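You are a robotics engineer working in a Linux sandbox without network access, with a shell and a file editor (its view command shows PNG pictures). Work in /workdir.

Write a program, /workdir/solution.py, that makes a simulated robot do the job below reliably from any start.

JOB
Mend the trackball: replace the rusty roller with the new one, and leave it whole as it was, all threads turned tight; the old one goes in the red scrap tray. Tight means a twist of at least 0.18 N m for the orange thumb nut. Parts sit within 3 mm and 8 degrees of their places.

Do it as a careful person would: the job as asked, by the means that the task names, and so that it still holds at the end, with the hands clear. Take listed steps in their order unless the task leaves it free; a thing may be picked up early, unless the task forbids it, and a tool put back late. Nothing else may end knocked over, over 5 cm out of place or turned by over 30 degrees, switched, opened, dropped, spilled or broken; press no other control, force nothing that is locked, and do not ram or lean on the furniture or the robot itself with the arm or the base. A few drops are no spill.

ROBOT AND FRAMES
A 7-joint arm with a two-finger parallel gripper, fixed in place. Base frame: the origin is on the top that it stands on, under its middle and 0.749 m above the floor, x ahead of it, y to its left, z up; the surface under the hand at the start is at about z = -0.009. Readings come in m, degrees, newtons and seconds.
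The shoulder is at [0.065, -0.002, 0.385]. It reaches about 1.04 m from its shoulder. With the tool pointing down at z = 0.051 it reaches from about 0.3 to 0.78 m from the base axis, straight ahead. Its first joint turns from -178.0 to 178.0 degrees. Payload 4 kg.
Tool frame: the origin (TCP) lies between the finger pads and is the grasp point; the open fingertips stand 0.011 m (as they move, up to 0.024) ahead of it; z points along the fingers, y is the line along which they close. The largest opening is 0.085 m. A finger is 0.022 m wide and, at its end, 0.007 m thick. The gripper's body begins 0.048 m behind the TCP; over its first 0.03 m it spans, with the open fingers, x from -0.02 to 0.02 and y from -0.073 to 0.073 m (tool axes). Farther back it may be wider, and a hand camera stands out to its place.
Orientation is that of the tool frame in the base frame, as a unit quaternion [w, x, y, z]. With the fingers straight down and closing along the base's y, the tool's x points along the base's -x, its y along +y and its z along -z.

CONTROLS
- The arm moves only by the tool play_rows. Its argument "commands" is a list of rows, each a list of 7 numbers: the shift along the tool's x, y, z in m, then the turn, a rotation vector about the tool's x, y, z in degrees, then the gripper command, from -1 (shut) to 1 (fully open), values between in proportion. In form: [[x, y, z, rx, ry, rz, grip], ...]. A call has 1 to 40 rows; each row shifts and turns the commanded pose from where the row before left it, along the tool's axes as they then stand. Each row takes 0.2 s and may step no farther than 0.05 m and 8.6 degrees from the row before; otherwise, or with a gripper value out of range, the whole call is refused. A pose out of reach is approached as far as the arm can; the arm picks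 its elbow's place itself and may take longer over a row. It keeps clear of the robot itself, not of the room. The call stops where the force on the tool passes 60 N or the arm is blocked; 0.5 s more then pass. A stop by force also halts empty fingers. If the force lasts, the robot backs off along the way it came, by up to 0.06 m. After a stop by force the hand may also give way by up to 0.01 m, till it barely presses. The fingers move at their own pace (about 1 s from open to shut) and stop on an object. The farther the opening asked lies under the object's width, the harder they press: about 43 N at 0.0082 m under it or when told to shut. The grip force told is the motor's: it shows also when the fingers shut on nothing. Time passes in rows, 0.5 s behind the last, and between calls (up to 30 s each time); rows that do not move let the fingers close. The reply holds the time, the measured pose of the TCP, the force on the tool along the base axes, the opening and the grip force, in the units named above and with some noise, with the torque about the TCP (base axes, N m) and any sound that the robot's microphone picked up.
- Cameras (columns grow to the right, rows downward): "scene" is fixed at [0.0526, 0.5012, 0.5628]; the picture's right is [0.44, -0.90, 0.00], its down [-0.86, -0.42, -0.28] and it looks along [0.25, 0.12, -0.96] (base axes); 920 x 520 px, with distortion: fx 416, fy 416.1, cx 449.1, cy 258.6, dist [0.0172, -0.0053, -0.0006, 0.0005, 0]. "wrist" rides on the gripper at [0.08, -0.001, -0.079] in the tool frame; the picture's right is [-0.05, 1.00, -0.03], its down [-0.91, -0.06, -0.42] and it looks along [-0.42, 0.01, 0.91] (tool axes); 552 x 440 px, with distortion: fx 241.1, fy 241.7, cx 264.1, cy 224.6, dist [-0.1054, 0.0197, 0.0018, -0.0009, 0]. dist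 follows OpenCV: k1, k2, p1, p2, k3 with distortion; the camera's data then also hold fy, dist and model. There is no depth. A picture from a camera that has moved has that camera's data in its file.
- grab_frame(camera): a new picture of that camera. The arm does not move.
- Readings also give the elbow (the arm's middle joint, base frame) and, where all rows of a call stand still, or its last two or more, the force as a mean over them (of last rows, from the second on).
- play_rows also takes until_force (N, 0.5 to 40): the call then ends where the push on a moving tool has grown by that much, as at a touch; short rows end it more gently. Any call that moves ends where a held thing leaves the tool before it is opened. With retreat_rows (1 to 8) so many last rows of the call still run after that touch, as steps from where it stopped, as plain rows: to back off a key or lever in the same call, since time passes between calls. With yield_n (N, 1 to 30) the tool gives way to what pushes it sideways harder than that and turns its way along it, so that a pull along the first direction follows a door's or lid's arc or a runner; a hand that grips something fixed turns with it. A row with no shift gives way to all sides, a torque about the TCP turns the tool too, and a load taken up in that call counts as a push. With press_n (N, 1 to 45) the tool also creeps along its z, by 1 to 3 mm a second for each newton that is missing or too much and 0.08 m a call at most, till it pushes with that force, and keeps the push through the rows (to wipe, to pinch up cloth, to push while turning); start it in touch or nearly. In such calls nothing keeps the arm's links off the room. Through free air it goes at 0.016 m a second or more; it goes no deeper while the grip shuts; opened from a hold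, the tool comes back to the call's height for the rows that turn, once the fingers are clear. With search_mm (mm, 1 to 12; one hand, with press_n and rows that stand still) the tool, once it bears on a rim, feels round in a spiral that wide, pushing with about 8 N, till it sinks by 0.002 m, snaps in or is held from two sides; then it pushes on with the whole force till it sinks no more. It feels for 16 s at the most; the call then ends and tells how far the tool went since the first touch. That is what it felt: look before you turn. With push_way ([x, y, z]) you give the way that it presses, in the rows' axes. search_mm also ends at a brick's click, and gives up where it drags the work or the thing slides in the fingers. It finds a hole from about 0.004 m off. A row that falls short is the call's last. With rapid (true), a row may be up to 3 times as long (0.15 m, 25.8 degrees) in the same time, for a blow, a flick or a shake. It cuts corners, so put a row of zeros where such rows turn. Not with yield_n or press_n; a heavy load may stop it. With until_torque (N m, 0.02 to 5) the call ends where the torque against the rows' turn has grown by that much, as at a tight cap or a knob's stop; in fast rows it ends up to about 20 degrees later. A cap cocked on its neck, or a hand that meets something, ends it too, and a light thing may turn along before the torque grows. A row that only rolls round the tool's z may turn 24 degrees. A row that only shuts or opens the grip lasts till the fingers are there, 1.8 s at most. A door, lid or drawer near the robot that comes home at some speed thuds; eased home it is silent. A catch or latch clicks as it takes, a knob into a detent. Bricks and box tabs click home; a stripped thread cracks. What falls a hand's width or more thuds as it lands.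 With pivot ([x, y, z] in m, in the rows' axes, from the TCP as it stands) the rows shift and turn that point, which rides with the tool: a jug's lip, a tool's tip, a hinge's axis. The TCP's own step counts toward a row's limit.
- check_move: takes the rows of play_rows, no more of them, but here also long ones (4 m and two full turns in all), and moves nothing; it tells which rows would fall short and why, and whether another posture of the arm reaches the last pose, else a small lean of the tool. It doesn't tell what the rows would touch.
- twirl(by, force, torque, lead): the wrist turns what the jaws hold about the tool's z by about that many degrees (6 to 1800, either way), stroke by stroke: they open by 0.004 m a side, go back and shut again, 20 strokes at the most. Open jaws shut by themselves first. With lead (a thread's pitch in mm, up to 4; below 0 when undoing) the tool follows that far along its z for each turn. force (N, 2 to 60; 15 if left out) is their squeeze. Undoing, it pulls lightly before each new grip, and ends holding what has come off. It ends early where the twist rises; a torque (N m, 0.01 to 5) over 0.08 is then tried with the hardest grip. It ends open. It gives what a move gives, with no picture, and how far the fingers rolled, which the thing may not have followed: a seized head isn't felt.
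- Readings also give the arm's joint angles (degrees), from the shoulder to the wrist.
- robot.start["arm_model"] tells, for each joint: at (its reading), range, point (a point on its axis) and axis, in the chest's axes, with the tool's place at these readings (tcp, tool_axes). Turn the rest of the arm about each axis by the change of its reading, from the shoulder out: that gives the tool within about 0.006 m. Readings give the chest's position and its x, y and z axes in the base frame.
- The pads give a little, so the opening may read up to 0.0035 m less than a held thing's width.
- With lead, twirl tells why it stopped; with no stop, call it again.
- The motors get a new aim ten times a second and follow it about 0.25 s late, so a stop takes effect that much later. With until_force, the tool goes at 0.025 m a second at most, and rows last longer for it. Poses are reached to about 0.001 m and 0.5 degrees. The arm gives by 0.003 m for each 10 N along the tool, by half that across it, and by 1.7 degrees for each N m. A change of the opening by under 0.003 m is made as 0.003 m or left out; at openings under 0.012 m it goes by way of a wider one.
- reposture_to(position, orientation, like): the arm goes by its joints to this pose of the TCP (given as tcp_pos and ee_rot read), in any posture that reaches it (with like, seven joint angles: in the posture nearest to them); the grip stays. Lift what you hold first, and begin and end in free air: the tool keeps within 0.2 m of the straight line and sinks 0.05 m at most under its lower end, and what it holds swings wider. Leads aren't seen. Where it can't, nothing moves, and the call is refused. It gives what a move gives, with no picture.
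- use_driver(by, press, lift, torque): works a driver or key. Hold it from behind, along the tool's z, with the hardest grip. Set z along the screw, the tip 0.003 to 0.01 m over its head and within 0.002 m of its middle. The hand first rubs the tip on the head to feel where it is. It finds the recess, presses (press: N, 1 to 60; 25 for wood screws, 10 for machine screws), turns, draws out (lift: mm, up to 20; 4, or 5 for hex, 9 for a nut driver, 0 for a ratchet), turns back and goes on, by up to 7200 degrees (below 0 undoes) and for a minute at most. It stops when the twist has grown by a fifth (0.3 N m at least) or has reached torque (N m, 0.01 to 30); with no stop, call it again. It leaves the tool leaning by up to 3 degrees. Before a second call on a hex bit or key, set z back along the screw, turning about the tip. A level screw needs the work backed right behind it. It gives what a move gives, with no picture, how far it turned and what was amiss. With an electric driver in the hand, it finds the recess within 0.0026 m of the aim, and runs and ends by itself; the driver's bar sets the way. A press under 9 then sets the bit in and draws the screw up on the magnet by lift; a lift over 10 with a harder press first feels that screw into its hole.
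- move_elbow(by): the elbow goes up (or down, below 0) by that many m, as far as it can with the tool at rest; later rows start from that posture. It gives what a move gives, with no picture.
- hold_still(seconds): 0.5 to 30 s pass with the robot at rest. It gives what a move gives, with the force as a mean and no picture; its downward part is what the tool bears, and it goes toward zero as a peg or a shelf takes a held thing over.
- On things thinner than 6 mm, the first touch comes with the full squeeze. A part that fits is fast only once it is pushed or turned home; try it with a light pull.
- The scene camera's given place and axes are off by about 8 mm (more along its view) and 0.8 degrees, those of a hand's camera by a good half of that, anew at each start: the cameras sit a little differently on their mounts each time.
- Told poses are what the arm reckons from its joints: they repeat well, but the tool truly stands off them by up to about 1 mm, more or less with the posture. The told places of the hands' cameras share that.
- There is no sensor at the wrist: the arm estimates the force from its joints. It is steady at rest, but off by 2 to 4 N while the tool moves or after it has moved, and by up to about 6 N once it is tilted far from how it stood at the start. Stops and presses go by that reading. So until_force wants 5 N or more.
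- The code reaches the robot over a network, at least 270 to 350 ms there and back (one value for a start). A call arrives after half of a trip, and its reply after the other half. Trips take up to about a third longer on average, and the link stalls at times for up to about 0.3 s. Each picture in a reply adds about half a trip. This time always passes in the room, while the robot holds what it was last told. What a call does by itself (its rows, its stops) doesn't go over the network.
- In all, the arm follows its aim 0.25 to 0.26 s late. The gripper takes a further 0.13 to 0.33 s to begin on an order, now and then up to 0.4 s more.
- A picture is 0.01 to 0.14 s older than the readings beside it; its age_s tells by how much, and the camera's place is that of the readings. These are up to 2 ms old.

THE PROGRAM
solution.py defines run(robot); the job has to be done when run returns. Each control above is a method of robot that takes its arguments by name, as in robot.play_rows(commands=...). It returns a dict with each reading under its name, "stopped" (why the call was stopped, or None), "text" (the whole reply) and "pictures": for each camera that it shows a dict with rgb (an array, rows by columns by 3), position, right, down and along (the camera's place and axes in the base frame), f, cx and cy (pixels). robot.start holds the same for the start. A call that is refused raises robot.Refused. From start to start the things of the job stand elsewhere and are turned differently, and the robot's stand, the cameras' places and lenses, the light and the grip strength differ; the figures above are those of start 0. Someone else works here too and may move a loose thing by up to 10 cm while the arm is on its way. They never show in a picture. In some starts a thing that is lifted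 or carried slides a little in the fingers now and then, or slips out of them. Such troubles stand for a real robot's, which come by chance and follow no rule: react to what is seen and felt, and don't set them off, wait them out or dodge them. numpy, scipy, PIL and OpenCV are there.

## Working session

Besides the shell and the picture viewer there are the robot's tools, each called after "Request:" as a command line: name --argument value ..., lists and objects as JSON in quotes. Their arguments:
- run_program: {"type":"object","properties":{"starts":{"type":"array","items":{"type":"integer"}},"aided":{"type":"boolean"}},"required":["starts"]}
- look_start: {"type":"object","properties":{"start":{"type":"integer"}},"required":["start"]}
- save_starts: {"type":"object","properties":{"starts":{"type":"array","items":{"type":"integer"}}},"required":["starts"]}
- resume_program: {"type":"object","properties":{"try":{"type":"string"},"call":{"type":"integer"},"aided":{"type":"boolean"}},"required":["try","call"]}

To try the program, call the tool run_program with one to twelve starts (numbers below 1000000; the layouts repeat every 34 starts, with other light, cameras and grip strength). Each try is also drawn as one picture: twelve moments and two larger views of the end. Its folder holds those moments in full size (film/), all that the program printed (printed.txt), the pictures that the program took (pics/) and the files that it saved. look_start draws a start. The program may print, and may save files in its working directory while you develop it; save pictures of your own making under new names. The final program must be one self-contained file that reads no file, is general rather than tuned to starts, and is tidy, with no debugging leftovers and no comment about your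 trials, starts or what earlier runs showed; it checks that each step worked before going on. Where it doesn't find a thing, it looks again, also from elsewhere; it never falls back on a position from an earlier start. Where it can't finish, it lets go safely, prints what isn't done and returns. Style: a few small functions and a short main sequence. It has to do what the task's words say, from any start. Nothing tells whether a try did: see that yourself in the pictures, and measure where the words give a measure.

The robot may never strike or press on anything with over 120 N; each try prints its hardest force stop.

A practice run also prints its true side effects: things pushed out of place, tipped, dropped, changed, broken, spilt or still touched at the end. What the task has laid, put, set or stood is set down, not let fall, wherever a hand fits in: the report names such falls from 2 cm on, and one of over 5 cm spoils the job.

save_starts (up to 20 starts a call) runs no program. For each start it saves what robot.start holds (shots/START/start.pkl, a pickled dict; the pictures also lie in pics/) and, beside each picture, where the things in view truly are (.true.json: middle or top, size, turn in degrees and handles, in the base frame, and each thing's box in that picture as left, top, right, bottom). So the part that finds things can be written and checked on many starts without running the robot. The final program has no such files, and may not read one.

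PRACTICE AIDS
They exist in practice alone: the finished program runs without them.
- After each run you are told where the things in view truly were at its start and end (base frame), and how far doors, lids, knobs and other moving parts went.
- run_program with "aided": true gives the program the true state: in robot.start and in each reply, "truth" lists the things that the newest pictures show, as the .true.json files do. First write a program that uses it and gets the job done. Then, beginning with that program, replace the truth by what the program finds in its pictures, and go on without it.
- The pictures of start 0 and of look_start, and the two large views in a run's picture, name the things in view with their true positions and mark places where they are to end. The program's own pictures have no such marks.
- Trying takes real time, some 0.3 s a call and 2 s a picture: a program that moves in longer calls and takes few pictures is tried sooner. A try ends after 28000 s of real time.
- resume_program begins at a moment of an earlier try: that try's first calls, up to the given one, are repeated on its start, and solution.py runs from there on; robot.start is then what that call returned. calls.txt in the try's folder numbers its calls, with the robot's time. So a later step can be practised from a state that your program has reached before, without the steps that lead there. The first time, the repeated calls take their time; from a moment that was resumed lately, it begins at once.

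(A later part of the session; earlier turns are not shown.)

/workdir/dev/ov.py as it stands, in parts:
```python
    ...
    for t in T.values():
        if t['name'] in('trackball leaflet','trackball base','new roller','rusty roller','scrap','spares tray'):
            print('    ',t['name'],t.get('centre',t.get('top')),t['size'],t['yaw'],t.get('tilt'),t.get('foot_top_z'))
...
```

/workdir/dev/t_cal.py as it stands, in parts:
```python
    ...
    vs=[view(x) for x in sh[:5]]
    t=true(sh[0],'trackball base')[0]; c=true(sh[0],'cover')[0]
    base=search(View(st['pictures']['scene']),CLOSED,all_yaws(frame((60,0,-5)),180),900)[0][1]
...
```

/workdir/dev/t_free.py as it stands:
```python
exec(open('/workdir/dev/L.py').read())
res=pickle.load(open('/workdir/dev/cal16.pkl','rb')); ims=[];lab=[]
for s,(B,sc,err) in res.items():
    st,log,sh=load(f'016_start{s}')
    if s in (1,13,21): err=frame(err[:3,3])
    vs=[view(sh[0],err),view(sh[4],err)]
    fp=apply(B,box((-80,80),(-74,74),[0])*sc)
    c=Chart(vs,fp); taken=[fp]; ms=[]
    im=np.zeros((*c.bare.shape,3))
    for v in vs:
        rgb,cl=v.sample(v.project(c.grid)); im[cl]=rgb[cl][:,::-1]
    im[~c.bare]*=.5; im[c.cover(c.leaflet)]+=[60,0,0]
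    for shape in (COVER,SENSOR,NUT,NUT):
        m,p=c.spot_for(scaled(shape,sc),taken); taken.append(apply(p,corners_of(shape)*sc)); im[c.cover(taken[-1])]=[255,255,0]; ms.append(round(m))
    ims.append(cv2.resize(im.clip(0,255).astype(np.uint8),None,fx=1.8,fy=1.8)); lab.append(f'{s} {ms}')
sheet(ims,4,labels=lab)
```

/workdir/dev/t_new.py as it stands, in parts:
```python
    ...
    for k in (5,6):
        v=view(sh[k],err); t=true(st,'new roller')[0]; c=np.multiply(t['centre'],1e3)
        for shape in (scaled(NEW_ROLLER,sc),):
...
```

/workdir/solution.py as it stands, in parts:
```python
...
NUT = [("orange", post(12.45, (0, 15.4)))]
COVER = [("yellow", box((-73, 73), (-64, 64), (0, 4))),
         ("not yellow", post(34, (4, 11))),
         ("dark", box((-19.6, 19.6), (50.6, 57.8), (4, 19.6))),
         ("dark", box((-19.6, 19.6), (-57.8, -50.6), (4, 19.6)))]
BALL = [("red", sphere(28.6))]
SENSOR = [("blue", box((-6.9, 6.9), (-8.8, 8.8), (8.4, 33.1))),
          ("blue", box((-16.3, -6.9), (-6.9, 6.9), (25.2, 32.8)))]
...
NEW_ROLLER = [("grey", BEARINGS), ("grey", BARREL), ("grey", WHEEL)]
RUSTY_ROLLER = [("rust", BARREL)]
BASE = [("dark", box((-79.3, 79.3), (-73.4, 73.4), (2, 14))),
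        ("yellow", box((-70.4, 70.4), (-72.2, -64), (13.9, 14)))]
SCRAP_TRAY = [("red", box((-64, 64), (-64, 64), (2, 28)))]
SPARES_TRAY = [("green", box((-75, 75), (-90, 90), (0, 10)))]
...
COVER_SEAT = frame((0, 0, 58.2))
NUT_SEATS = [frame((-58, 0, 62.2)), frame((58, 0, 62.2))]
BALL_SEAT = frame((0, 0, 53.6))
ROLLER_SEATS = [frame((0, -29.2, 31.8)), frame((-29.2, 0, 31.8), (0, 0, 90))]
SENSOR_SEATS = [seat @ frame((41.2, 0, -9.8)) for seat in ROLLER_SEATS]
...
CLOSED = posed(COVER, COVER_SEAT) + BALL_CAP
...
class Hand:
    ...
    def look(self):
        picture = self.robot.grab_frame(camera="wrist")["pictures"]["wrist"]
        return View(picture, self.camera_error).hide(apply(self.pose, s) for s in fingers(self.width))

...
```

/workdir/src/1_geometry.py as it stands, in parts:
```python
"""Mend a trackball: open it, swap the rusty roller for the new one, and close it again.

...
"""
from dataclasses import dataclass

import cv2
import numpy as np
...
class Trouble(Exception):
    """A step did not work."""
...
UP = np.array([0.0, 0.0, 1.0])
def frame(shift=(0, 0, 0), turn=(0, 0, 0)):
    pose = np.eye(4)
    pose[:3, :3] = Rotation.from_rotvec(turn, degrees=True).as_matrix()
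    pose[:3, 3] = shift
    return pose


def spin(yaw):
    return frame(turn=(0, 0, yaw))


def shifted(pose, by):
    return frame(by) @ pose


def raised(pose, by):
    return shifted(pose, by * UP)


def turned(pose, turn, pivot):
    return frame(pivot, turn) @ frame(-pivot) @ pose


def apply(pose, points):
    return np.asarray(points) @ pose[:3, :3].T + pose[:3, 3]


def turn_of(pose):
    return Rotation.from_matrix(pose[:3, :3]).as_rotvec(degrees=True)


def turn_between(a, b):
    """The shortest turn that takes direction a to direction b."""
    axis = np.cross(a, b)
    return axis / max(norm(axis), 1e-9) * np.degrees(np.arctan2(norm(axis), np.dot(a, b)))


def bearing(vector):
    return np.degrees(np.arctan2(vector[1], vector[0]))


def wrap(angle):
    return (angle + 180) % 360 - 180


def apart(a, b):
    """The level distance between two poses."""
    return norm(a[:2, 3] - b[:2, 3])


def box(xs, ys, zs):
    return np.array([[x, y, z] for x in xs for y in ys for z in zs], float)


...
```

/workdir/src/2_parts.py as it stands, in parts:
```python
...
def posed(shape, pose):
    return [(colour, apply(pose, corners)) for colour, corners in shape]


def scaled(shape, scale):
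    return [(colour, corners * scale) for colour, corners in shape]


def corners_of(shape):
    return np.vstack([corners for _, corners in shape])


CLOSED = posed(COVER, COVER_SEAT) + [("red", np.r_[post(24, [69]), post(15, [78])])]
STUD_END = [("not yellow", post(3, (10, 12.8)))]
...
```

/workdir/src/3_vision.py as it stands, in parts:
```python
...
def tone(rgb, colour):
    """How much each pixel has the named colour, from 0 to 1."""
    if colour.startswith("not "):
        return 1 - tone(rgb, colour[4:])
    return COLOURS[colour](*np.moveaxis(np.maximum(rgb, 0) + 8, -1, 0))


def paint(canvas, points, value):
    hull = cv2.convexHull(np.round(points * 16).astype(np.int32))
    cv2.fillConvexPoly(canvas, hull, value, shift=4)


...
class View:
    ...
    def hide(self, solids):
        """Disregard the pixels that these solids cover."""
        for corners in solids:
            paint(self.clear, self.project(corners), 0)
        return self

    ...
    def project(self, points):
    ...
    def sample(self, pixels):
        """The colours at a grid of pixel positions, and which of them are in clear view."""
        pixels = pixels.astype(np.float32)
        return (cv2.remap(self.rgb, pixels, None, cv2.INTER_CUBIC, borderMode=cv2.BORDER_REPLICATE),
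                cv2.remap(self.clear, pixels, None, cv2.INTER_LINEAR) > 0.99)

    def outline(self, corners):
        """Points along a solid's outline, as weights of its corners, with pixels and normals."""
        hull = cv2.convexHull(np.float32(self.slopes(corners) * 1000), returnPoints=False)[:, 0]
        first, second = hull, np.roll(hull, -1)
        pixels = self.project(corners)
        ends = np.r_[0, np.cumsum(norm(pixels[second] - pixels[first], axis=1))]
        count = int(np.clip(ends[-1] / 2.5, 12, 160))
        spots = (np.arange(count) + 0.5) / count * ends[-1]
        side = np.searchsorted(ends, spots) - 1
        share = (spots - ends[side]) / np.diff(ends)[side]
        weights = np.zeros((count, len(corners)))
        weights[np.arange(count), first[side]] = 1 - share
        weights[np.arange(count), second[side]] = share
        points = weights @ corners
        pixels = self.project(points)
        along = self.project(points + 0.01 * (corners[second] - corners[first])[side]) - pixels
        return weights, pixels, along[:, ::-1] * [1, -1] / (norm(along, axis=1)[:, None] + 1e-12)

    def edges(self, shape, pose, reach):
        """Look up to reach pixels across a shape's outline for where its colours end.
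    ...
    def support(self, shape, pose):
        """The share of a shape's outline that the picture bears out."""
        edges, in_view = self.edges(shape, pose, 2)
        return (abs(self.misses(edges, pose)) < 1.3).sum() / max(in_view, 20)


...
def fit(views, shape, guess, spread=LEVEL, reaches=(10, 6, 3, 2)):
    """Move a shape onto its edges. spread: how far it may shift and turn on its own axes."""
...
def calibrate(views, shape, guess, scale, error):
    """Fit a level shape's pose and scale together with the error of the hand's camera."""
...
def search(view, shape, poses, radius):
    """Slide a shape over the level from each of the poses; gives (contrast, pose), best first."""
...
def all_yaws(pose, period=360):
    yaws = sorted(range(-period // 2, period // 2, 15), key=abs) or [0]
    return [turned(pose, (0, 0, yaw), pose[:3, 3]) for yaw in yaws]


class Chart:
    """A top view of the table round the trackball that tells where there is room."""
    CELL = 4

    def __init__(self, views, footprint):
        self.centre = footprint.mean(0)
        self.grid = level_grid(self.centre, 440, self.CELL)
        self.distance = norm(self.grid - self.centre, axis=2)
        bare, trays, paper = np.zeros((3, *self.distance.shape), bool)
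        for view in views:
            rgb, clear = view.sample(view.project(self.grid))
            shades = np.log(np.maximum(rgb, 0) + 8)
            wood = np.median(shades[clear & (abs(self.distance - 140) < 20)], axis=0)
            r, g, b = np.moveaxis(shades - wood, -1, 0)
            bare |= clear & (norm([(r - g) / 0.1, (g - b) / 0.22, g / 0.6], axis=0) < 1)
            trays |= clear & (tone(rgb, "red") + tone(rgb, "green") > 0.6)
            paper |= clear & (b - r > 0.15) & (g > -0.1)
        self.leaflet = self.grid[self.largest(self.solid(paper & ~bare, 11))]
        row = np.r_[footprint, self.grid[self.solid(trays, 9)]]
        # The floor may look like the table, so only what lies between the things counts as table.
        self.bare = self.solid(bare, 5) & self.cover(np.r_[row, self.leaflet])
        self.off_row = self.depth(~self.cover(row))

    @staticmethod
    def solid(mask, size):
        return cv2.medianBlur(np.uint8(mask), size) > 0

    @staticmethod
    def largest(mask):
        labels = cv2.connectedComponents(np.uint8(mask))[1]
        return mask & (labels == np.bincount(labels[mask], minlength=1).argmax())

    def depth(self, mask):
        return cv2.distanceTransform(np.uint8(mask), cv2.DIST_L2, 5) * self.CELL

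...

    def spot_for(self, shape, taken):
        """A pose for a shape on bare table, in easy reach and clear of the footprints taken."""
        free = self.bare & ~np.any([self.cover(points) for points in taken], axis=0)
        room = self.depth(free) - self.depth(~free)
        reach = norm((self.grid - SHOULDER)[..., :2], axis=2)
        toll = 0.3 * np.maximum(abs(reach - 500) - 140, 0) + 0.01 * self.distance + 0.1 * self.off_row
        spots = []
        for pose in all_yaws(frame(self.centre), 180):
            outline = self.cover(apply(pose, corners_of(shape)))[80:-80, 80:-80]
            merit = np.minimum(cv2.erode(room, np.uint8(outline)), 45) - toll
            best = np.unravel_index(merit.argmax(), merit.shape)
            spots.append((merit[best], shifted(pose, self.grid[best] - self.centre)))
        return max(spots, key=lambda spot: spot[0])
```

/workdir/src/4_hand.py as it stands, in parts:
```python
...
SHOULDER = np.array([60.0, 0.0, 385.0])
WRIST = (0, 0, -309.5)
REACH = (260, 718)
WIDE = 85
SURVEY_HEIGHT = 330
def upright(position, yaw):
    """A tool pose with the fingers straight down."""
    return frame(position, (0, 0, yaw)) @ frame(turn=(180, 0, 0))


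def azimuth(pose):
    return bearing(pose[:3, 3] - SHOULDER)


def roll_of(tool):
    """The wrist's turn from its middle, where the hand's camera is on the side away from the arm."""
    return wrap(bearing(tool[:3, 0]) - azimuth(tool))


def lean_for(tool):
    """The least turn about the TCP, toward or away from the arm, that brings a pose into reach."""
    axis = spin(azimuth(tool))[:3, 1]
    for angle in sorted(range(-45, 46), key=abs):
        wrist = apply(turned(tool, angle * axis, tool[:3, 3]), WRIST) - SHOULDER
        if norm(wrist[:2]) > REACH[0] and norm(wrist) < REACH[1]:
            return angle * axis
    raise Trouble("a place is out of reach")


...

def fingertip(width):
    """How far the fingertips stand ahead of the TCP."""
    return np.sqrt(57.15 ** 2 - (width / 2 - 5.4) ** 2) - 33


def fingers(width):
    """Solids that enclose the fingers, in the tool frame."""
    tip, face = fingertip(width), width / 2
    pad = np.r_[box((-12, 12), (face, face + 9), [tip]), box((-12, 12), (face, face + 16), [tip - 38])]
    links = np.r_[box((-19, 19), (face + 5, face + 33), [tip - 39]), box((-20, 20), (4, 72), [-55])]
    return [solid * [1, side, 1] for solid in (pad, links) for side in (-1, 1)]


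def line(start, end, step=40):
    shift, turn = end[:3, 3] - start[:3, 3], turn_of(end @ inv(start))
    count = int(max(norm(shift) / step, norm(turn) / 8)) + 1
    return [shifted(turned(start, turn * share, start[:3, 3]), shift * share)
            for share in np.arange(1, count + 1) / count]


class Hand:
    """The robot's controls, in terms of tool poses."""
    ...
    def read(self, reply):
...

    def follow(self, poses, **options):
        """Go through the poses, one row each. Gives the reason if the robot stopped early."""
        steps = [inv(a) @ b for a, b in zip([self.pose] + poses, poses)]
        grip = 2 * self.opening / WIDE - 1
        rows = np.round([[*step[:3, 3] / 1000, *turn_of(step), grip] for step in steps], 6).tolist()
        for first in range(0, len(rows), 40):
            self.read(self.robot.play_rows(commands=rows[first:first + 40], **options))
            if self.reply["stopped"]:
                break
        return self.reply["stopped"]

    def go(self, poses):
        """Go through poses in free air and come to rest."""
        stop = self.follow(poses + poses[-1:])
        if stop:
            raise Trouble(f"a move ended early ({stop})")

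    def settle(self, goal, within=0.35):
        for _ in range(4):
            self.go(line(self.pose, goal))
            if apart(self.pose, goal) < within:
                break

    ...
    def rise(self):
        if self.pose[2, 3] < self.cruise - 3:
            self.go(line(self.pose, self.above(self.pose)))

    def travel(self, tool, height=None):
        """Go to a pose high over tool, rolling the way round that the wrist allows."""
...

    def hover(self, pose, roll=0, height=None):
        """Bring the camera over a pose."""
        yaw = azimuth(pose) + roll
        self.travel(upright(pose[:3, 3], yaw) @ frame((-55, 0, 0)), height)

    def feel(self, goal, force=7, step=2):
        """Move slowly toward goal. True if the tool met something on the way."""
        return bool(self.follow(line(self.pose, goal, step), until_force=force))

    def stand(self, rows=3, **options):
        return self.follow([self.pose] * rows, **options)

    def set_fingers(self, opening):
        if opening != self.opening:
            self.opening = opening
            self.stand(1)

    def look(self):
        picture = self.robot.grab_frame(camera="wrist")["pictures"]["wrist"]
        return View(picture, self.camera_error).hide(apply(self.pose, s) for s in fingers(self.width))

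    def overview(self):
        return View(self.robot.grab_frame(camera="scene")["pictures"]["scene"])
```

View /workdir/dev/m.png

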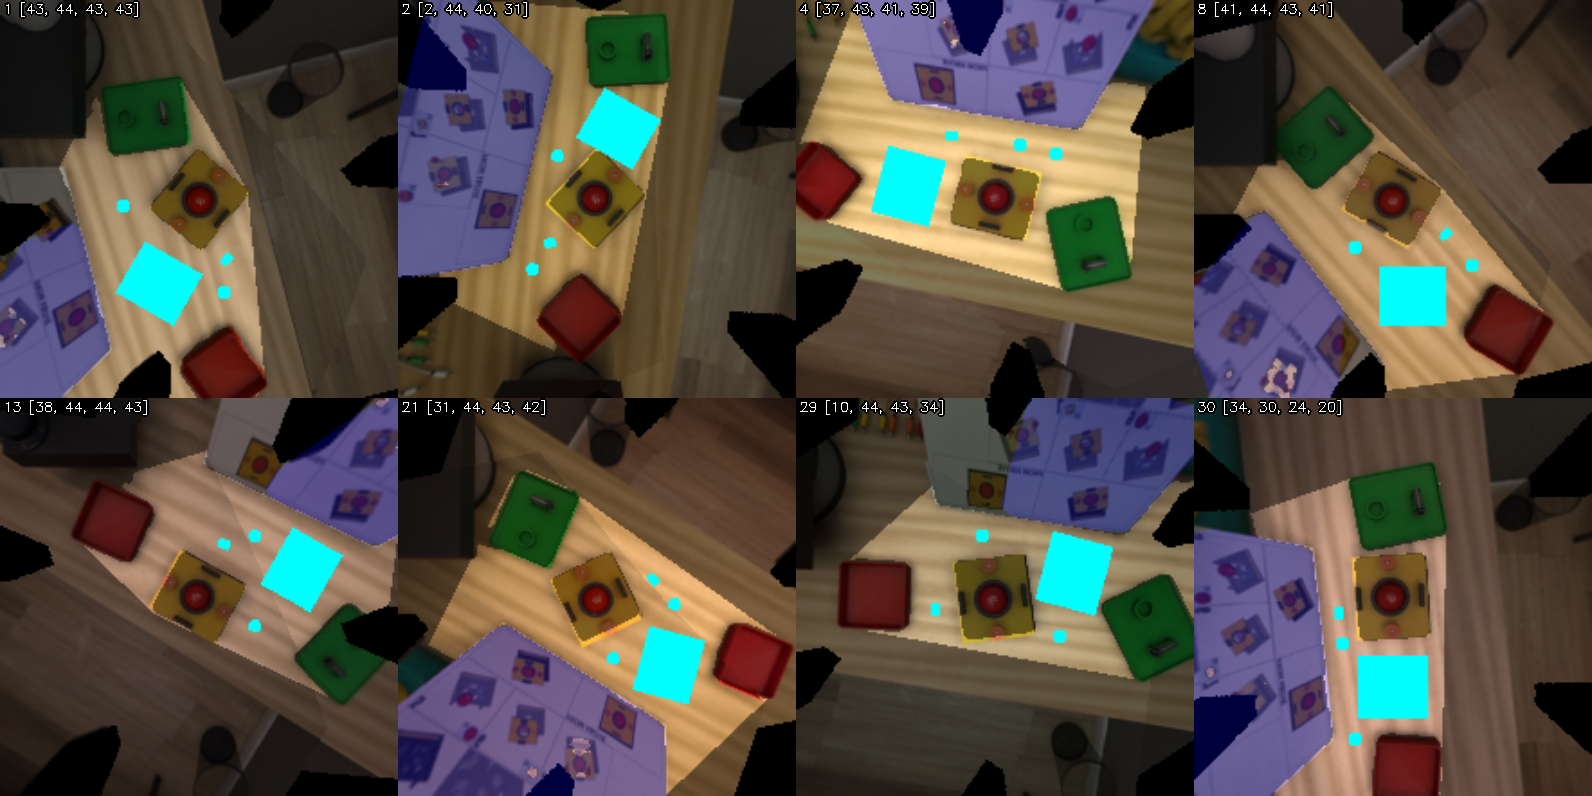

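```bash
cd /workdir && python3 - <<'E'
p='/workdir/src/3_vision.py'; s=open(p).read()
s=s.replace('''        self.bare = self.solid(bare, 5) & self.cover(np.r_[row, self.leaflet])
''','''        self.on_table = self.depth(self.cover(np.r_[row, self.leaflet]))
''')
s=s.replace('''        self.leaflet = self.grid[self.largest(self.solid(paper & ~bare, 11))]
''','''        self.bare = self.solid(bare, 5)
        self.leaflet = self.grid[self.largest(self.solid(paper & ~self.bare, 11))]
''')
s=s.replace('''    @staticmethod
    def largest(mask):
        labels = cv2.connectedComponents(np.uint8(mask))[1]''','''    def largest(self, mask):
        labels = cv2.connectedComponents(np.uint8(self.depth(~mask) < 30))[1]''')
s=s.replace('''        spots = []
''','''        toll += 2 * np.maximum(20 + corners_of(shape)[:, 0].max() / 3 - self.on_table, 0)
        toll += 1000 * (self.on_table == 0)
        spots = []
''')
open(p,'w').write(s)

p='/workdir/src/4_hand.py'; s=open(p).read()
a=s.index('def lean_for'); b=s.index('def fingertip')
s=s[:a]+'''def in_reach(tool):
    wrist = apply(tool, WRIST) - SHOULDER
    return norm(wrist[:2]) > REACH[0] and norm(wrist) < REACH[1]


def leaning(tool):
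    """A pose leant toward or away from the arm by as little as brings it into reach."""
    axis = spin(azimuth(tool))[:3, 1]
    for angle in sorted(range(-45, 46), key=abs):
        pose = turned(tool, angle * axis, tool[:3, 3])
        if in_reach(pose):
            return pose
    raise Trouble("a place is out of reach")


'''+s[b:]
s=s.replace('''def line(start''','''def hand_points(width):
    """Points all through the fingers, the gripper's body and its camera, in the tool frame."""
    solids = fingers(width) + [box((-38, 38), (-50, 50), (-150, -75)),
                               box((55, 110), (-28, 28), (-150, -62))]
    u = np.linspace((1, 0), (0, 1), 7)
    return np.vstack([np.kron(np.kron(u, u), u) @ corners for corners in solids])


def line(start''')
a=s.index('    def follow('); b=s.index('    def go(')
s=s[:a]+'''    def rows(self, poses):
        steps = [inv(a) @ b for a, b in zip([self.pose] + poses, poses)]
        grip = 2 * self.opening / WIDE - 1
        return np.round([[*step[:3, 3] / 1000, *turn_of(step), grip] for step in steps], 6).tolist()

    def play(self, rows, **options):
        """Gives the reason if the robot stopped early."""
        for first in range(0, len(rows), 40):
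            self.read(self.robot.play_rows(commands=rows[first:first + 40], **options))
            if self.reply["stopped"]:
                break
        return self.reply["stopped"]

    def follow(self, poses, **options):
        return self.play(self.rows(poses), **options)

'''+s[b:]
a=s.index('    def hover('); b=s.index('    def feel(')
s=s[:a]+'''    def hover(self, pose, roll=0, height=None, offset=(0, 0, 0)):
        self.travel(upright(pose[:3, 3], azimuth(pose) + roll) @ frame(offset), height)

'''+s[b:]
s=s.replace('''    def look(self)''','''    def tug(self, by, **options):
        """Pull up. True if what the fingers hold came along freely."""
        goal = raised(self.pose, by)
        self.follow([goal] * 3, **options)
        return goal[2, 3] - self.pose[2, 3] < 1.8

    def rolling(self, roll, step=23):
        """The poses on the way to a turn of the wrist."""
        count = int(abs(self.roll - roll) / step) + 1
        return [self.pose @ spin((self.roll - roll) * (i + 1) / count) for i in range(count)]

    def regrip(self, roll, opening):
        """Let go, turn the wrist and grip again."""
        self.opening = opening
        rows = self.rows([self.pose] + self.rolling(roll))
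        self.opening = 0
        if self.play(rows + self.rows([self.pose])):
            raise Trouble("the wrist could not turn")

    def look(self)''')
open(p,'w').write(s)
E
cat > src/5_bench.py <<'E'
# ---------------------------------------------------------------- finding, taking and putting

STILL = [np.eye(4)]
ANY_YAW = [spin(yaw) for yaw in range(0, 360, 15)]
ANY_SIDE_UP = [frame(turn=(angle, 0, 0)) for angle in range(-30, 31, 10)]


@dataclass(eq=False)
class Thing:
    name: str
    shape: list
    pose: np.ndarray = None     # where it was last seen or put
    period: int = 360           # the turn after which it looks the same
    width: float = 0            # between the fingers
    grips: list = None          # poses of the fingertips, in its own frame
    seat: np.ndarray = None     # its place, in the frame of the trackball's base
    seated: bool = False
    spot: np.ndarray = None     # where it waits on the table

    @property
    def opening(self):
        return self.width + 13


def grips_at(point, depth, turns):
    """Grips that close along y on a point of a part, for each of its like turns."""
    return [turn @ upright(point, yaw) @ frame(turn=(0, pitch, 0)) @ frame((0, 0, depth))
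            for turn in turns for yaw in (0, 180) for pitch in range(-24, 25, 4)]


def at_fingertips(grip, width):
    return grip @ frame((0, 0, -fingertip(width)))


class Bench:
    """What is known of the things on the table, and the ways to move them."""

    def __init__(self, hand):
        self.hand = hand
        self.table, self.scale = -5.0, 1.0
        anywhere = frame((SHOULDER[0], 0, self.table))
        self.base = Thing("trackball", CLOSED, anywhere, 180)
        self.scrap_tray = Thing("scrap tray", SCRAP_TRAY, anywhere, 90)
        self.spares_tray = Thing("spares tray", SPARES_TRAY, anywhere, 180)
        self.fixtures = list(STAND)
        self.parts = []
        self.held = self.grasp = None

    def sized(self, pose):
        return shifted(pose, pose[:3, 3] * (self.scale - 1))

    def add_part(self, name, shape, period, width, point, depth, turns, seat=None):
        part = Thing(name, scaled(shape, self.scale), period=period, width=width * self.scale,
                     grips=grips_at(np.multiply(point, self.scale), depth * self.scale, turns))
        if seat is not None:
            part.seat, part.seated = self.sized(seat), True
            part.pose = self.base.pose @ part.seat
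        self.parts.append(part)
        return part

    def note(self, thing, pose):
        if thing is self.base:
            for part in self.parts:
                if part.seated:
                    part.pose = pose @ part.seat
        thing.pose = pose

    def wide_views(self, near):
        """Pictures of the table from more and more places."""
        hand = self.hand
        yield hand.overview()
        for turn, roll in ((0, 90), (0, -90), (25, 90), (-25, -90)):
            place = frame(SHOULDER, (0, 0, azimuth(near) + turn)) @ frame((500, 0, 0))
            hand.hover(place, roll, SURVEY_HEIGHT)
            yield hand.look()

    def seek(self, thing, views=()):
        """Find a large thing roughly, anywhere in reach."""
        start = all_yaws(frame((SHOULDER[0], 0, self.table)), thing.period)
        found = [search(view, thing.shape, start, 900)[0] for view in views]
        more = self.wide_views(self.hand.pose)
        while max([contrast for contrast, _ in found], default=0) < 0.3:
            view = next(more, None)
            if view is None:
                raise Trouble(f"the {thing.name} is nowhere to be seen")
            found.append(search(view, thing.shape, start, 900)[0])
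        thing.pose = max(found, key=lambda hit: hit[0])[1]

    def look_past(self, thing):
        """A picture in which what the hand holds, and what could be taken for thing, is hidden."""
        shapes = [posed(part.shape, part.pose) for part in self.parts
                  if part.name == thing.name and part is not thing]
        if self.held:
            shapes.append(posed(self.held.shape, self.hand.pose @ self.grasp))
        return self.hand.look().hide(corners_of(shape) for shape in shapes)

    def spot(self, thing, view, radius=130):
        """Measure a thing in a picture, at or near its last place. True if it is there."""
        guesses = search(view, thing.shape, all_yaws(thing.pose, thing.period), radius)[:3]
        poses = [fit([view], thing.shape, guess) for guess in [thing.pose] + [g for _, g in guesses]]
        supports = [view.support(thing.shape, pose) for pose in poses]
        best = np.argmax(supports + 0.1 * (np.arange(len(poses)) == 0))
        DBG('spot', thing, view, poses[best], np.round(supports, 2), round(float(guesses[0][0]), 2))
        if supports[best] > 0.4:
            self.note(thing, poses[best])
        return supports[best] > 0.4

    def find(self, thing, vantage):
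        """Measure a thing from over the tool pose that vantage() gives for where it is."""
        more = self.wide_views(self.base.pose)
        for _ in range(8):
            before = thing.pose
            self.hand.travel(vantage())
            view = self.look_past(thing)
            if self.spot(thing, view):
                if apart(thing.pose, before) < 15:
                    return view
            elif not any(self.spot(thing, wide, 400) for wide in more):
                break
        raise Trouble(f"the {thing.name} is nowhere to be seen")

    def skyline(self, centre, without):
        """Maps of how high things stand round centre, with wider and wider margins."""
        solids = self.fixtures + posed(scaled(BASE + POSTS, self.scale), self.base.pose)
        for part in self.parts:
            if part is not without:
                solids = solids + posed(part.shape, part.pose)
        heights = np.full((601, 601), self.table - 3, np.float32)
        for _, corners in sorted(solids, key=lambda solid: solid[1][:, 2].max()):
            paint(heights, (corners - centre)[:, :2] + 300, corners[:, 2].max())
        return [cv2.dilate(heights, cv2.getStructuringElement(cv2.MORPH_ELLIPSE, (size, size)))
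                for size in (1, 7, 15)]

    def handiest(self, part, tools):
        """Of tool poses for a part, the one that is most upright, roomy and easy on the wrist."""
        tools = [tool for tool in tools if in_reach(tool)]
        if not tools:
            raise Trouble(f"the {part.name} is out of reach")
        centre = tools[0][:3, 3]
        maps, points = self.skyline(centre, part), hand_points(part.opening)

        def bother(tool):
            where = apply(tool, points)
            column, row = np.clip((where - centre)[:, :2] + 300.5, 0, 600).astype(int).T
            hits = [(heights[row, column] > where[:, 2]).sum() for heights in maps]
            lean = norm(turn_between(tool[:3, 2], -UP))
            return np.dot(np.power(hits, 0.2), (60, 20, 4)) + lean + (roll_of(tool) / 90) ** 2

        tool = min(tools, key=bother)
        DBG('handiest', part.name, round(bother(tool)), 'lean', round(norm(turn_between(tool[:3, 2], -UP))), 'roll', round(roll_of(tool)))
        return tool

    def grip_for(self, part):
        return self.handiest(part, [at_fingertips(part.pose @ grip, part.width) for grip in part.grips])

    def take(self, part):
        """Close the fingers on a part, wherever it now is."""
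        hand = self.hand
        hand.rise()
        hand.set_fingers(max(part.opening, 60))
        self.find(part, lambda: self.grip_for(part))
        if part.seated and apart(part.pose, self.base.pose @ part.seat) > 10:
            self.find(self.base, lambda: upright(self.base.pose[:3, 3], bearing(hand.pose[:, 0])))
            self.find(part, lambda: self.grip_for(part))
        tool = self.grip_for(part)
        hand.opening = part.opening
        hand.travel(tool)
        top = apply(inv(tool) @ part.pose, corners_of(part.shape))[:, 2].min()
        hand.settle(tool @ frame((0, 0, top - fingertip(part.width) - 6)), 0.7)
        hand.feel(tool, 12, 5)
        if hand.pose[2, 3] - tool[2, 3] > 3:
            raise Trouble(f"something is in the way at the {part.name}")
        hand.set_fingers(0)
        if abs(hand.width - part.width) > 2.5:
            hand.set_fingers(part.opening)
            raise Trouble(f"the fingers missed the {part.name}")
        self.held = part
        self.grasp = frame((inv(hand.pose) @ tool)[:3, 3] * [1, 0, 1]) @ inv(tool) @ part.pose

    def check_grasp(self, view=None):
        """See whether the part is still in the fingers, and how it now lies there."""
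        hand, part = self.hand, self.held
        if hand.width < part.width - 4:
            raise Trouble(f"the {part.name} slipped out of the fingers")
        view = hand.look()
        shape = posed(part.shape, self.grasp)
        slide = inv(hand.pose) @ fit([view], shape, hand.pose, (3, 0.3, 3, 1, 4, 1), (12, 6, 3, 2))
        DBG('grasp', part, view, hand.pose @ slide @ self.grasp, slide[:3, 3].round(1), turn_of(slide).round(1), round(view.support(shape, hand.pose), 2), round(view.support(shape, hand.pose @ slide), 2), hand.pose @ self.grasp)
        corners = corners_of(shape)
        if (norm(apply(slide, corners) - corners, axis=1).max() > 2
                and view.support(shape, hand.pose @ slide) > view.support(shape, hand.pose) + 0.1):
            self.grasp = slide @ self.grasp

    def tool_for(self, goals):
        """The handiest tool pose that puts the held part at one of the goals."""
        return self.handiest(self.held, [goal @ inv(self.grasp) for goal in goals])

    def lower(self, tool, depth, force=7, within=0.7):
        """Feel down the last depth to a tool pose. Gives by how much the tool stopped short."""
        self.hand.settle(raised(tool, depth), within)
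        self.hand.feel(raised(tool, -6), force)
        DBG('lower', self.held.name, (self.hand.pose - tool)[:3, 3].round(1))
        return self.hand.pose[2, 3] - tool[2, 3]

    def release(self):
        part, self.held = self.held, None
        part.pose = self.hand.pose @ self.grasp
        self.hand.set_fingers(part.opening)
        self.hand.go(line(self.hand.pose, self.hand.pose @ frame((0, 0, -25)), 15))

    def set_down(self, goals):
        tool = self.tool_for(goals)
        self.hand.travel(tool)
        self.check_grasp()
        tool = self.tool_for(goals)
        if self.lower(tool, 12) > 5:
            raise Trouble(f"something lies where the {self.held.name} was to be set down")
        part, pose = self.held, tool @ self.grasp
        self.release()
        part.pose = pose


E
cat > src/6_job.py <<'E'
# ---------------------------------------------------------------- the job

STROKE = 120        # a stroke on a nut turns the wrist this far to either side
TIGHT = 0.25        # N m


def survey(bench):
    """Measure the trackball, the table's height and the hand's camera. Gives the high pictures."""
    hand, base = bench.hand, bench.base
    side = np.copysign(90, hand.roll)
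    bench.seek(base)
    hand.hover(base.pose, side, SURVEY_HEIGHT, (-40, 0, 0))
    views = [hand.look()]
    bench.seek(base, views)
    for roll, offset in ((side, (-40, 60, 0)), (side, (-10, -60, 0)), (0, (-40, 0, 0)), (-side, (0, 0, 0))):
        hand.hover(base.pose, roll, offset=offset)
        views.append(hand.look())
    lid, height = posed(COVER, frame((0, 0, -4))), NUT_SEATS[0][2, 3]
    pose, scale, error = calibrate(views, lid, raised(base.pose, height), 1, np.eye(4))

    touch = at_fingertips(upright(apply(pose, (48 * scale, 38 * scale, 0)), bearing(hand.pose[:, 0])), 0)
    hand.set_fingers(0)
    hand.travel(touch)
    hand.go(line(hand.pose, raised(touch, 18)))
    if not hand.feel(raised(touch, -18), 8, 1.5):
        raise Trouble("the cover was not felt")
    pose[2, 3] = hand.pose[2, 3] - fingertip(0)
    hand.rise()
    hand.opening = WIDE
    hand.hover(base.pose, -side, SURVEY_HEIGHT, (-40, 0, 0))
    views.append(hand.look())

    pose, scale, error = calibrate(views, lid, pose, scale, error)
    DBG('survey', pose[:3, 3].round(1), round(scale, 3), error[:3, 3].round(1), turn_of(error).round(2), [round(view.support(scaled(lid, scale), pose), 2) for view in views])
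    if min(view.support(scaled(lid, scale), pose) for view in views) < 0.4:
        raise Trouble("the pictures of the trackball don't agree")
    base.pose, base.shape = raised(pose, -height * scale), scaled(CLOSED[:-1], scale)
    bench.table, bench.scale = base.pose[2, 3], scale
    hand.camera_error, hand.cruise = error, bench.table + 150
    return views[0], views[-1]


def plan_spots(bench, views, shapes):
    """Places on the table for parts of these shapes to wait at."""
    taken = [apply(bench.base.pose, corners_of(BASE) * bench.scale * [1, 1, 0])]
    chart = Chart(views, taken[0])
    if len(chart.leaflet):
        bench.fixtures.append(("grey", chart.leaflet + 120 * UP))
    spots = []
    for shape in shapes:
        room, spot = chart.spot_for(scaled(shape, bench.scale), taken)
        DBG('spot_for', round(room), spot[:2, 3].round())
        if room < -10:
            raise Trouble("there is no room on the table for the parts")
        spots.append(spot)
        taken.append(apply(spot, corners_of(shape) * bench.scale))
    return spots


def unscrew(bench, nut):
    hand = bench.hand
    hand.regrip(-STROKE, nut.opening - 3)
    for stroke in range(20):
        hand.follow(hand.rolling(STROKE))
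        start = hand.pose
        if stroke >= 8:
            if hand.tug(3.2) and not hand.feel(raised(start, 16), 10, 3):
                return
            hand.go([raised(hand.pose, -3.2)])
        hand.regrip(-STROKE, nut.opening - 3)
    raise Trouble("a thumb nut does not come off")


def unplug(bench, sensor):
    hand = bench.hand
    start = hand.pose
    for pull in (10, 15, 20):
        if hand.tug(pull):
            return
        hand.go(line(hand.pose, raised(hand.pose, -pull), 3))
    raise Trouble("the sensor does not come out")


def lift_out(bench, part, loosen=None):
    """Get a part into the fingers, from its seat or from wherever it lies."""
    if bench.held is not part:
        bench.take(part)
    if part.seated and loosen:
        loosen(bench, part)
    part.seated = False
    bench.hand.go(line(bench.hand.pose, raised(bench.hand.pose, 15), 4))


def take_off(bench, part, loosen=None):
    lift_out(bench, part, loosen)
    turns = [spin(0), spin(180)] if part.period == 180 else ANY_YAW
    bench.set_down([part.spot @ turn for turn in turns])


def look_inside(bench):
    """Tell the open base's front from its back."""
    base, before = bench.base, bench.base.pose
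    sensors = [solid for seat in SENSOR_SEATS for solid in posed(SENSOR, seat)]
    base.shape, base.period = scaled(BASE, bench.scale), 360
    bench.find(base, lambda: upright(base.pose[:3, 3], azimuth(base.pose)) @ frame((-40, 0, 0)))
    if base.pose[:3, 0] @ before[:3, 0] < 0:
        for part in bench.parts:
            part.seat = spin(180) @ part.seat


def rusty_seat(bench):
    """Which of the two seats holds the rusty roller."""
    base = bench.base
    for roll in (0, 90, -90):
        view = bench.find(base, lambda: upright(base.pose[:3, 3], azimuth(base.pose) + roll) @ frame((-40, 0, 0)))
        barrel = box(range(-11, 12), range(-4, 5), [6]) * bench.scale
        pixels = np.array([view.project(apply(base.pose @ bench.sized(seat), barrel)) for seat in ROLLER_SEATS])
        rust = tone(view.sample(pixels)[0], "rust").mean(1)
        DBG('rust', rust.round(2))
        if abs(rust[0] - rust[1]) > 0.25:
            return rust.argmax()
    raise Trouble("neither roller looks rusty")


def scrap(bench, roller):
    tray = bench.scrap_tray

    def goals():
        return [tray.pose @ frame((x, y, 4 + 12.7 * bench.scale)) @ yaw @ side
                for x in (-20, 0, 20) for y in (-20, 0, 20) for yaw in ANY_YAW[::2] for side in ANY_SIDE_UP]

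    lift_out(bench, roller)
    bench.find(tray, lambda: bench.tool_for(goals()))
    bench.set_down(goals())


def bring(bench, part, turns=STILL):
    """Bring a part over its seat. Gives the tool pose that seats it."""
    def tool():
        return bench.tool_for([bench.base.pose @ part.seat @ turn for turn in turns])

    lift_out(bench, part)
    view = bench.find(bench.base, tool)
    bench.check_grasp()
    return tool(), view


def confirm(bench, part):
    """Check by eye that a part lies in its seat."""
    seat = bench.base.pose @ part.seat
    bench.hand.rise()
    bench.hand.set_fingers(max(part.opening, 60))
    view = bench.hand.look()
    pose = fit([view], part.shape, seat)
    DBG('confirm', part, view, pose, (inv(seat) @ pose)[:3, 3].round(1), turn_of(inv(seat) @ pose).round(1), round(view.support(part.shape, pose), 2))
    part.pose, part.seated = seat, True


def put_in(bench, part, depth, turns=STILL):
    tool, _ = bring(bench, part, turns)
    for nudge in ((0, 0), (1.2, 0), (-1.2, 0), (0, 1.2), (0, -1.2)):
        if bench.lower(shifted(tool, (tool @ bench.grasp)[:3, :2] @ nudge), depth, within=0.5) < 2.5:
            bench.release()
            return confirm(bench, part)
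    raise Trouble(f"the {part.name} does not go into its place")


def plug_in(bench, sensor):
    hand = bench.hand
    tool, _ = bring(bench, sensor)
    if bench.lower(tool, 14, within=0.3) > 5:
        hand.stand(5, press_n=8, search_mm=3)
        if hand.pose[2, 3] - tool[2, 3] > 5:
            raise Trouble("the sensor does not find its socket")
    seat = bench.base.pose @ sensor.seat
    top = apply(seat, UP * corners_of(sensor.shape)[:, 2].max())
    home = at_fingertips(upright(top, bearing(tool[:, 0])), 0)
    bench.release()
    hand.set_fingers(0)
    hand.settle(raised(home, 6), 1)
    for force in (15, 30, 45):
        hand.stand(8, press_n=force, yield_n=2)
        DBG('press', force, (hand.pose - home)[:3, 3].round(1))
    if hand.pose[2, 3] - home[2, 3] > 1.5:
        raise Trouble("the sensor does not snap home")
    confirm(bench, sensor)


def nip_up(hand, nut):
    """Turn a nut on a little in the same grip and let go. Gives the twist that it withstood."""
    twists = []
    for _ in range(6):
        hand.follow(hand.rolling(hand.roll - 5))
        twists.append(hand.twist)
    hand.set_fingers(nut.opening - 3)
    DBG('nip', np.round(np.array(twists) - hand.twist, 2), hand.twist)
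    return max(twists) - hand.twist


def screw_on(bench, nut):
    hand = bench.hand
    tool, view = bring(bench, nut, [spin(90), spin(-90)])
    seat = bench.base.pose @ nut.seat
    stud = fit([view], scaled(STUD_END, bench.scale), seat, (1, 1, 0, 0, 0, 0), (3, 2))
    DBG('stud', Thing('stud', scaled(STUD_END, bench.scale)), view, stud, (stud - seat)[:2, 3].round(1))
    tool = shifted(tool, (stud - seat)[:3, 3] + 5.5 * UP)
    if bench.lower(tool, 13, 12, 0.3) > 3:
        hand.stand(5, press_n=10, search_mm=3)
        if hand.pose[2, 3] - tool[2, 3] > 3:
            raise Trouble("a thumb nut does not find its stud")
    bench.held, nut.seated, nut.pose = None, True, seat
    idle = np.inf
    for _ in range(16):
        if hand.follow(hand.rolling(-STROKE, 12), until_torque=0.3) or hand.twist > idle + 0.15:
            if nip_up(hand, nut) > TIGHT:
                return confirm(bench, nut)
        else:
            idle = hand.twist
        hand.regrip(STROKE, nut.opening - 3)
    raise Trouble("a thumb nut does not get tight")


def attempt(step, bench, *arguments):
    """Do a step, starting it afresh if it goes wrong."""
    hand = bench.hand
    for tries_left in (2, 1, 0):
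        try:
            DBG('STEP', step.__name__, *[a.name for a in arguments if isinstance(a, Thing)])
            return step(bench, *arguments)
        except Trouble as trouble:
            print(f"{step.__name__}: {trouble}")
            DBG('TROUBLE', trouble)
            if not tries_left:
                raise
            if bench.held and (bench.held.seated or hand.width < bench.held.width - 4):
                hand.set_fingers(bench.held.opening)
                bench.held = None
            hand.rise()


def mend(bench):
    views = attempt(survey, bench)
    bench.seek(bench.scrap_tray, views)
    bench.seek(bench.spares_tray, views)
    nuts = [bench.add_part("thumb nut", NUT, 0, 24.6, (0, 0, 7.7), 4.7, ANY_YAW[:12], seat) for seat in NUT_SEATS]
    cover = bench.add_part("cover", COVER, 180, 8, (0, 54.2, 12), 5, [spin(0), spin(180)], COVER_SEAT)
    ball = bench.add_part("ball", BALL, 0, 57.2, (0, 0, 0), 8, ANY_YAW[:12], BALL_SEAT)
    cover.spot, sensor_spot, nuts[0].spot, nuts[1].spot = plan_spots(bench, views, (COVER, SENSOR, NUT, NUT))
    for nut in nuts:
        attempt(take_off, bench, nut, unscrew)
    attempt(take_off, bench, cover)
    attempt(look_inside, bench)
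    sensors = [bench.add_part("sensor", SENSOR, 360, 18, (0, 0, 26), 7, STILL, seat) for seat in SENSOR_SEATS]
    ball.spot = cover.pose @ bench.sized(frame((0, 0, 28.6)))
    attempt(take_off, bench, ball)
    worn = attempt(rusty_seat, bench)
    sensor = sensors[worn]
    sensor.spot = sensor_spot
    attempt(take_off, bench, sensor, unplug)
    rusty = bench.add_part("rusty roller", RUSTY_ROLLER, 180, 15.8, (0, 0, 0), 7, ANY_SIDE_UP, ROLLER_SEATS[worn])
    attempt(scrap, bench, rusty)
    new = bench.add_part("new roller", NEW_ROLLER, 360, 15.8, (0, 0, 0), 7, ANY_SIDE_UP)
    new.seat, new.pose = rusty.seat, raised(bench.spares_tray.pose, 20 * bench.scale)
    attempt(put_in, bench, new, 16, ANY_SIDE_UP)
    attempt(plug_in, bench, sensor)
    attempt(put_in, bench, ball, 12, ANY_YAW)
    attempt(put_in, bench, cover, 26)
    bench.base.shape, bench.base.period = scaled(CLOSED[:-1], bench.scale), 180
    for nut in nuts:
        attempt(screw_on, bench, nut)


def run(robot):
    bench = Bench(Hand(robot))
    try:
        mend(bench)
    except Trouble as trouble:
        print(f"Not finished: {trouble}.")
E
python3 dev/t_free.py
```

```text
(no output)
```

View /workdir/dev/m.png

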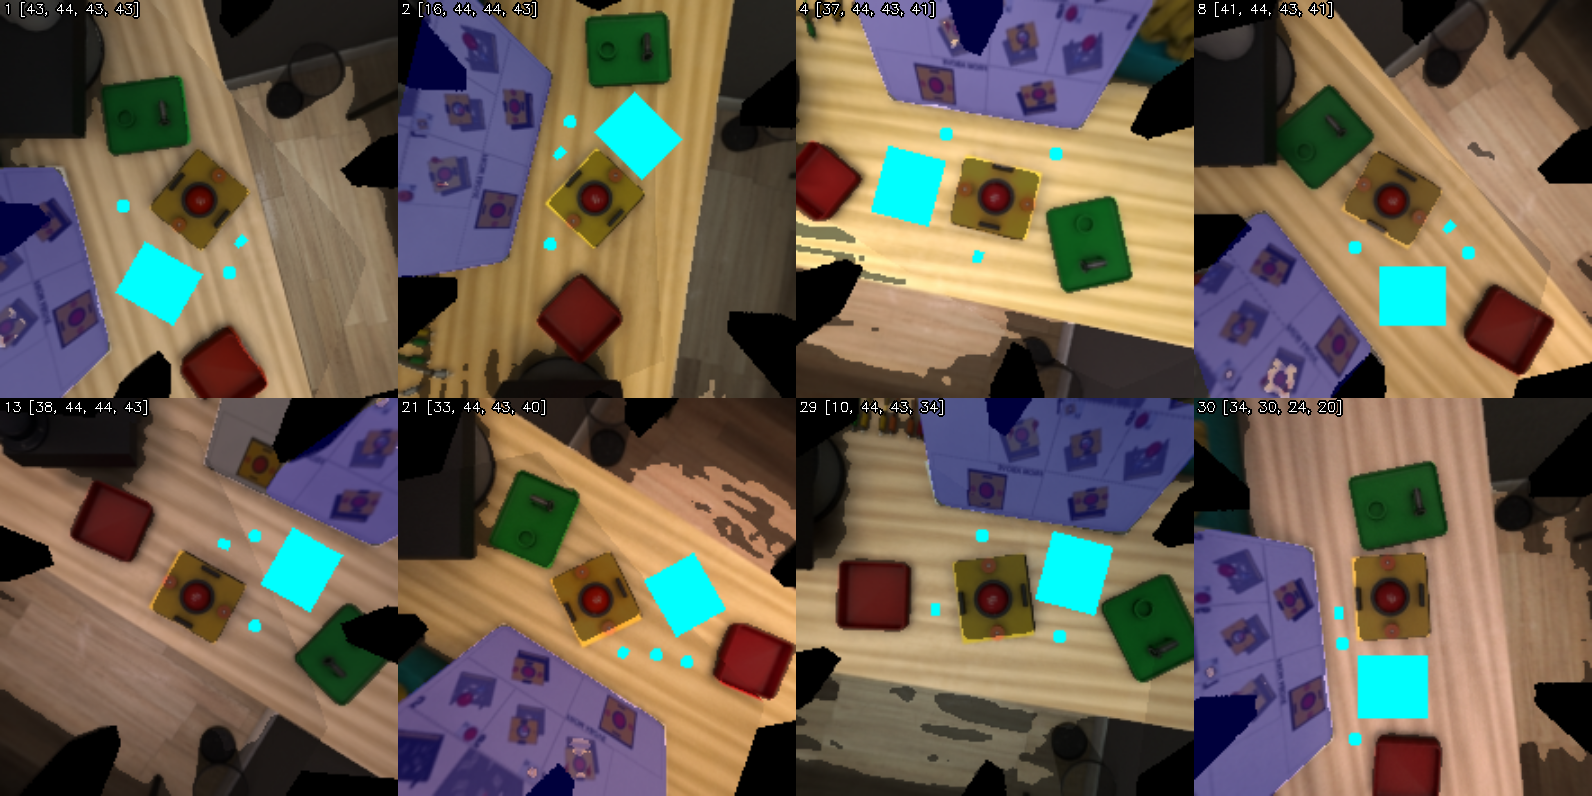

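```bash
cd /workdir && python3 - <<'E'
p='/workdir/src/5_bench.py'; s=open(p).read()
a=s.index('    def seek('); b=s.index('    def look_past(')
s=s[:a]+'''    def seek(self, thing, shape, views=()):
        """Find a large thing and its size roughly, anywhere in reach."""
        anywhere = all_yaws(frame((SHOULDER[0], 0, self.table)), thing.period)
        for view in chain(views, self.wide_views(self.hand.pose)):
            contrast, guess = search(view, shape, anywhere, 900)[0]
            if contrast > 0.3 and view.shows(apply(guess, corners_of(shape))).mean() > 0.7:
                shapes = [scaled(shape, size) for size in np.arange(0.88, 1.11, 0.025)]
                fits = [(sized, fit([view], sized, guess)) for sized in shapes]
                thing.shape, thing.pose = max(fits, key=lambda found: view.support(*found))
                DBG('seek', thing, view, thing.pose, round(float(contrast), 2), round(view.support(thing.shape, thing.pose), 2), round(corners_of(thing.shape)[:, 0].max() * 2))
                return
        raise Trouble(f"the {thing.name} is nowhere to be seen")

'''+s[b:]
s=s.replace('''        anywhere = frame((SHOULDER[0], 0, self.table))
''','').replace('anywhere, 180)','period=180)').replace('anywhere, 90)','period=90)')
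s=s.replace('''self.base.pose)
        for part in self.parts:
            if part is not without:
                solids = solids + posed''','''self.base.pose)
        solids += posed(rim_of(self.scrap_tray.shape), self.scrap_tray.pose)
        for part in self.parts:
            if part is not without:
                solids += posed''')
open(p,'w').write(s)
p='/workdir/src/2_parts.py'; s=open(p).read()
s=s.replace('''CLOSED =''','''def rim_of(tray):
    x, y, z = corners_of(tray).max(0)
    walls = box((x - 4, x), (-y, y), (0, z)), box((-x, x), (y - 4, y), (0, z))
    return [(tray[0][0], wall * [side, side, 1]) for wall in walls for side in (-1, 1)]


CLOSED =''')
open(p,'w').write(s)
p='/workdir/src/3_vision.py'; s=open(p).read()
s=s.replace('''    def outline(''','''    def shows(self, points):
        return self.sample(self.project(points)[None])[1][0]

    def outline(''')
open(p,'w').write(s)
p='/workdir/src/1_geometry.py'; s=open(p).read()
s=s.replace('import dataclass\n','import dataclass\nfrom itertools import chain\n')
open(p,'w').write(s)
p='/workdir/src/6_job.py'; s=open(p).read()
s=s.replace('bench.seek(base)','bench.seek(base, CLOSED)').replace('bench.seek(base, views)','bench.seek(base, CLOSED, views)').replace('bench.scrap_tray, views','bench.scrap_tray, SCRAP_TRAY, views').replace('bench.spares_tray, views','bench.spares_tray, SPARES_TRAY, views')
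open(p,'w').write(s)
E
cat >> dev/tail.py <<'E'
def DBG(tag, *a):
    a = list(a); extra = ''
    if len(a) > 2 and isinstance(a[1], View):
        th, v, pose = a[:3]; a = [th.name] + a[3:]
        old = a.pop() if np.shape(a[-1]) == (4, 4) else None
        px = v.project(apply(pose, corners_of(th.shape))); c = (px.min(0) + px.max(0)) / 2; half = min(np.ptp(px, axis=0).max() / 2 + 18, 300); z = 150 / half; o = c - half
        im = np.clip(v.rgb[:, :, ::-1], 0, 255).astype(np.uint8).copy(); im[v.clear == 0] = im[v.clear == 0] * .8 + [0, 25, 0]
        im = cv2.warpAffine(im, np.array([[z, 0, -o[0] * z], [0, z, -o[1] * z]]), (300, 300), flags=cv2.INTER_CUBIC)
        for P, col in ((old, (255, 255, 255)), (pose, (255, 255, 0))):
            if P is not None:
                for _, k in th.shape:
                    for p in v.outline(apply(P, k))[1]: cv2.circle(im, tuple(int(x) for x in np.round((p - o) * z)), 1, col, -1)
        for e in v.edges(th.shape, pose, 2)[0]: cv2.circle(im, tuple(int(x) for x in np.round((e[3:5] - o) * z)), 1, (255, 0, 255), -1)
        cv2.imwrite('d%03d_%s_%s.png' % (SPY.n, tag, th.name.replace(' ', '')), im)
        k = corners_of(NEW_ROLLER if 'roller' in th.name else th.shape); mid = apply(pose, (k.min(0) + k.max(0)) / 2)
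        tr = [o for n, _, o in SPY.log if n == 'grab_frame'][-1].get('truth') or []
        tr = [t for t in tr if {'trackball': 'trackball base', 'ball': 'red ball'}.get(th.name, th.name) in t['name'] and 'centre' in t]
        extra = 'at %s y%.0f' % (mid.round(1).tolist(), bearing(pose[:, 0]))
        if tr:
            t = min(tr, key=lambda t: norm(np.multiply(t['centre'], 1e3) - mid))
            extra += ' err %s dy%.0f tilt%s' % ((mid - np.multiply(t['centre'], 1e3)).round(1).tolist(), wrap(bearing(pose[:, 0]) - t['yaw']), t.get('tilt'))
    print('  #', SPY.n, tag, *a, extra, file=SPY.f, flush=True)
np.set_printoptions(suppress=True, legacy='1.25') if np.__version__ >= '2' else np.set_printoptions(suppress=True)
E
cat > dev/build.sh <<'E'
#!/bin/bash
cd /workdir
if [ "$1" = final ]; then cat src/[0-9]*.py | grep -v '^ *DBG(' > solution.py; else cat src/[0-9]*.py dev/tail.py > solution.py; fi
python3 -m py_compile solution.py; python3 -m pyflakes solution.py 2>/dev/null; wc -l solution.py
E
chmod +x dev/build.sh; dev/build.sh
```

```text
1146 solution.py
```

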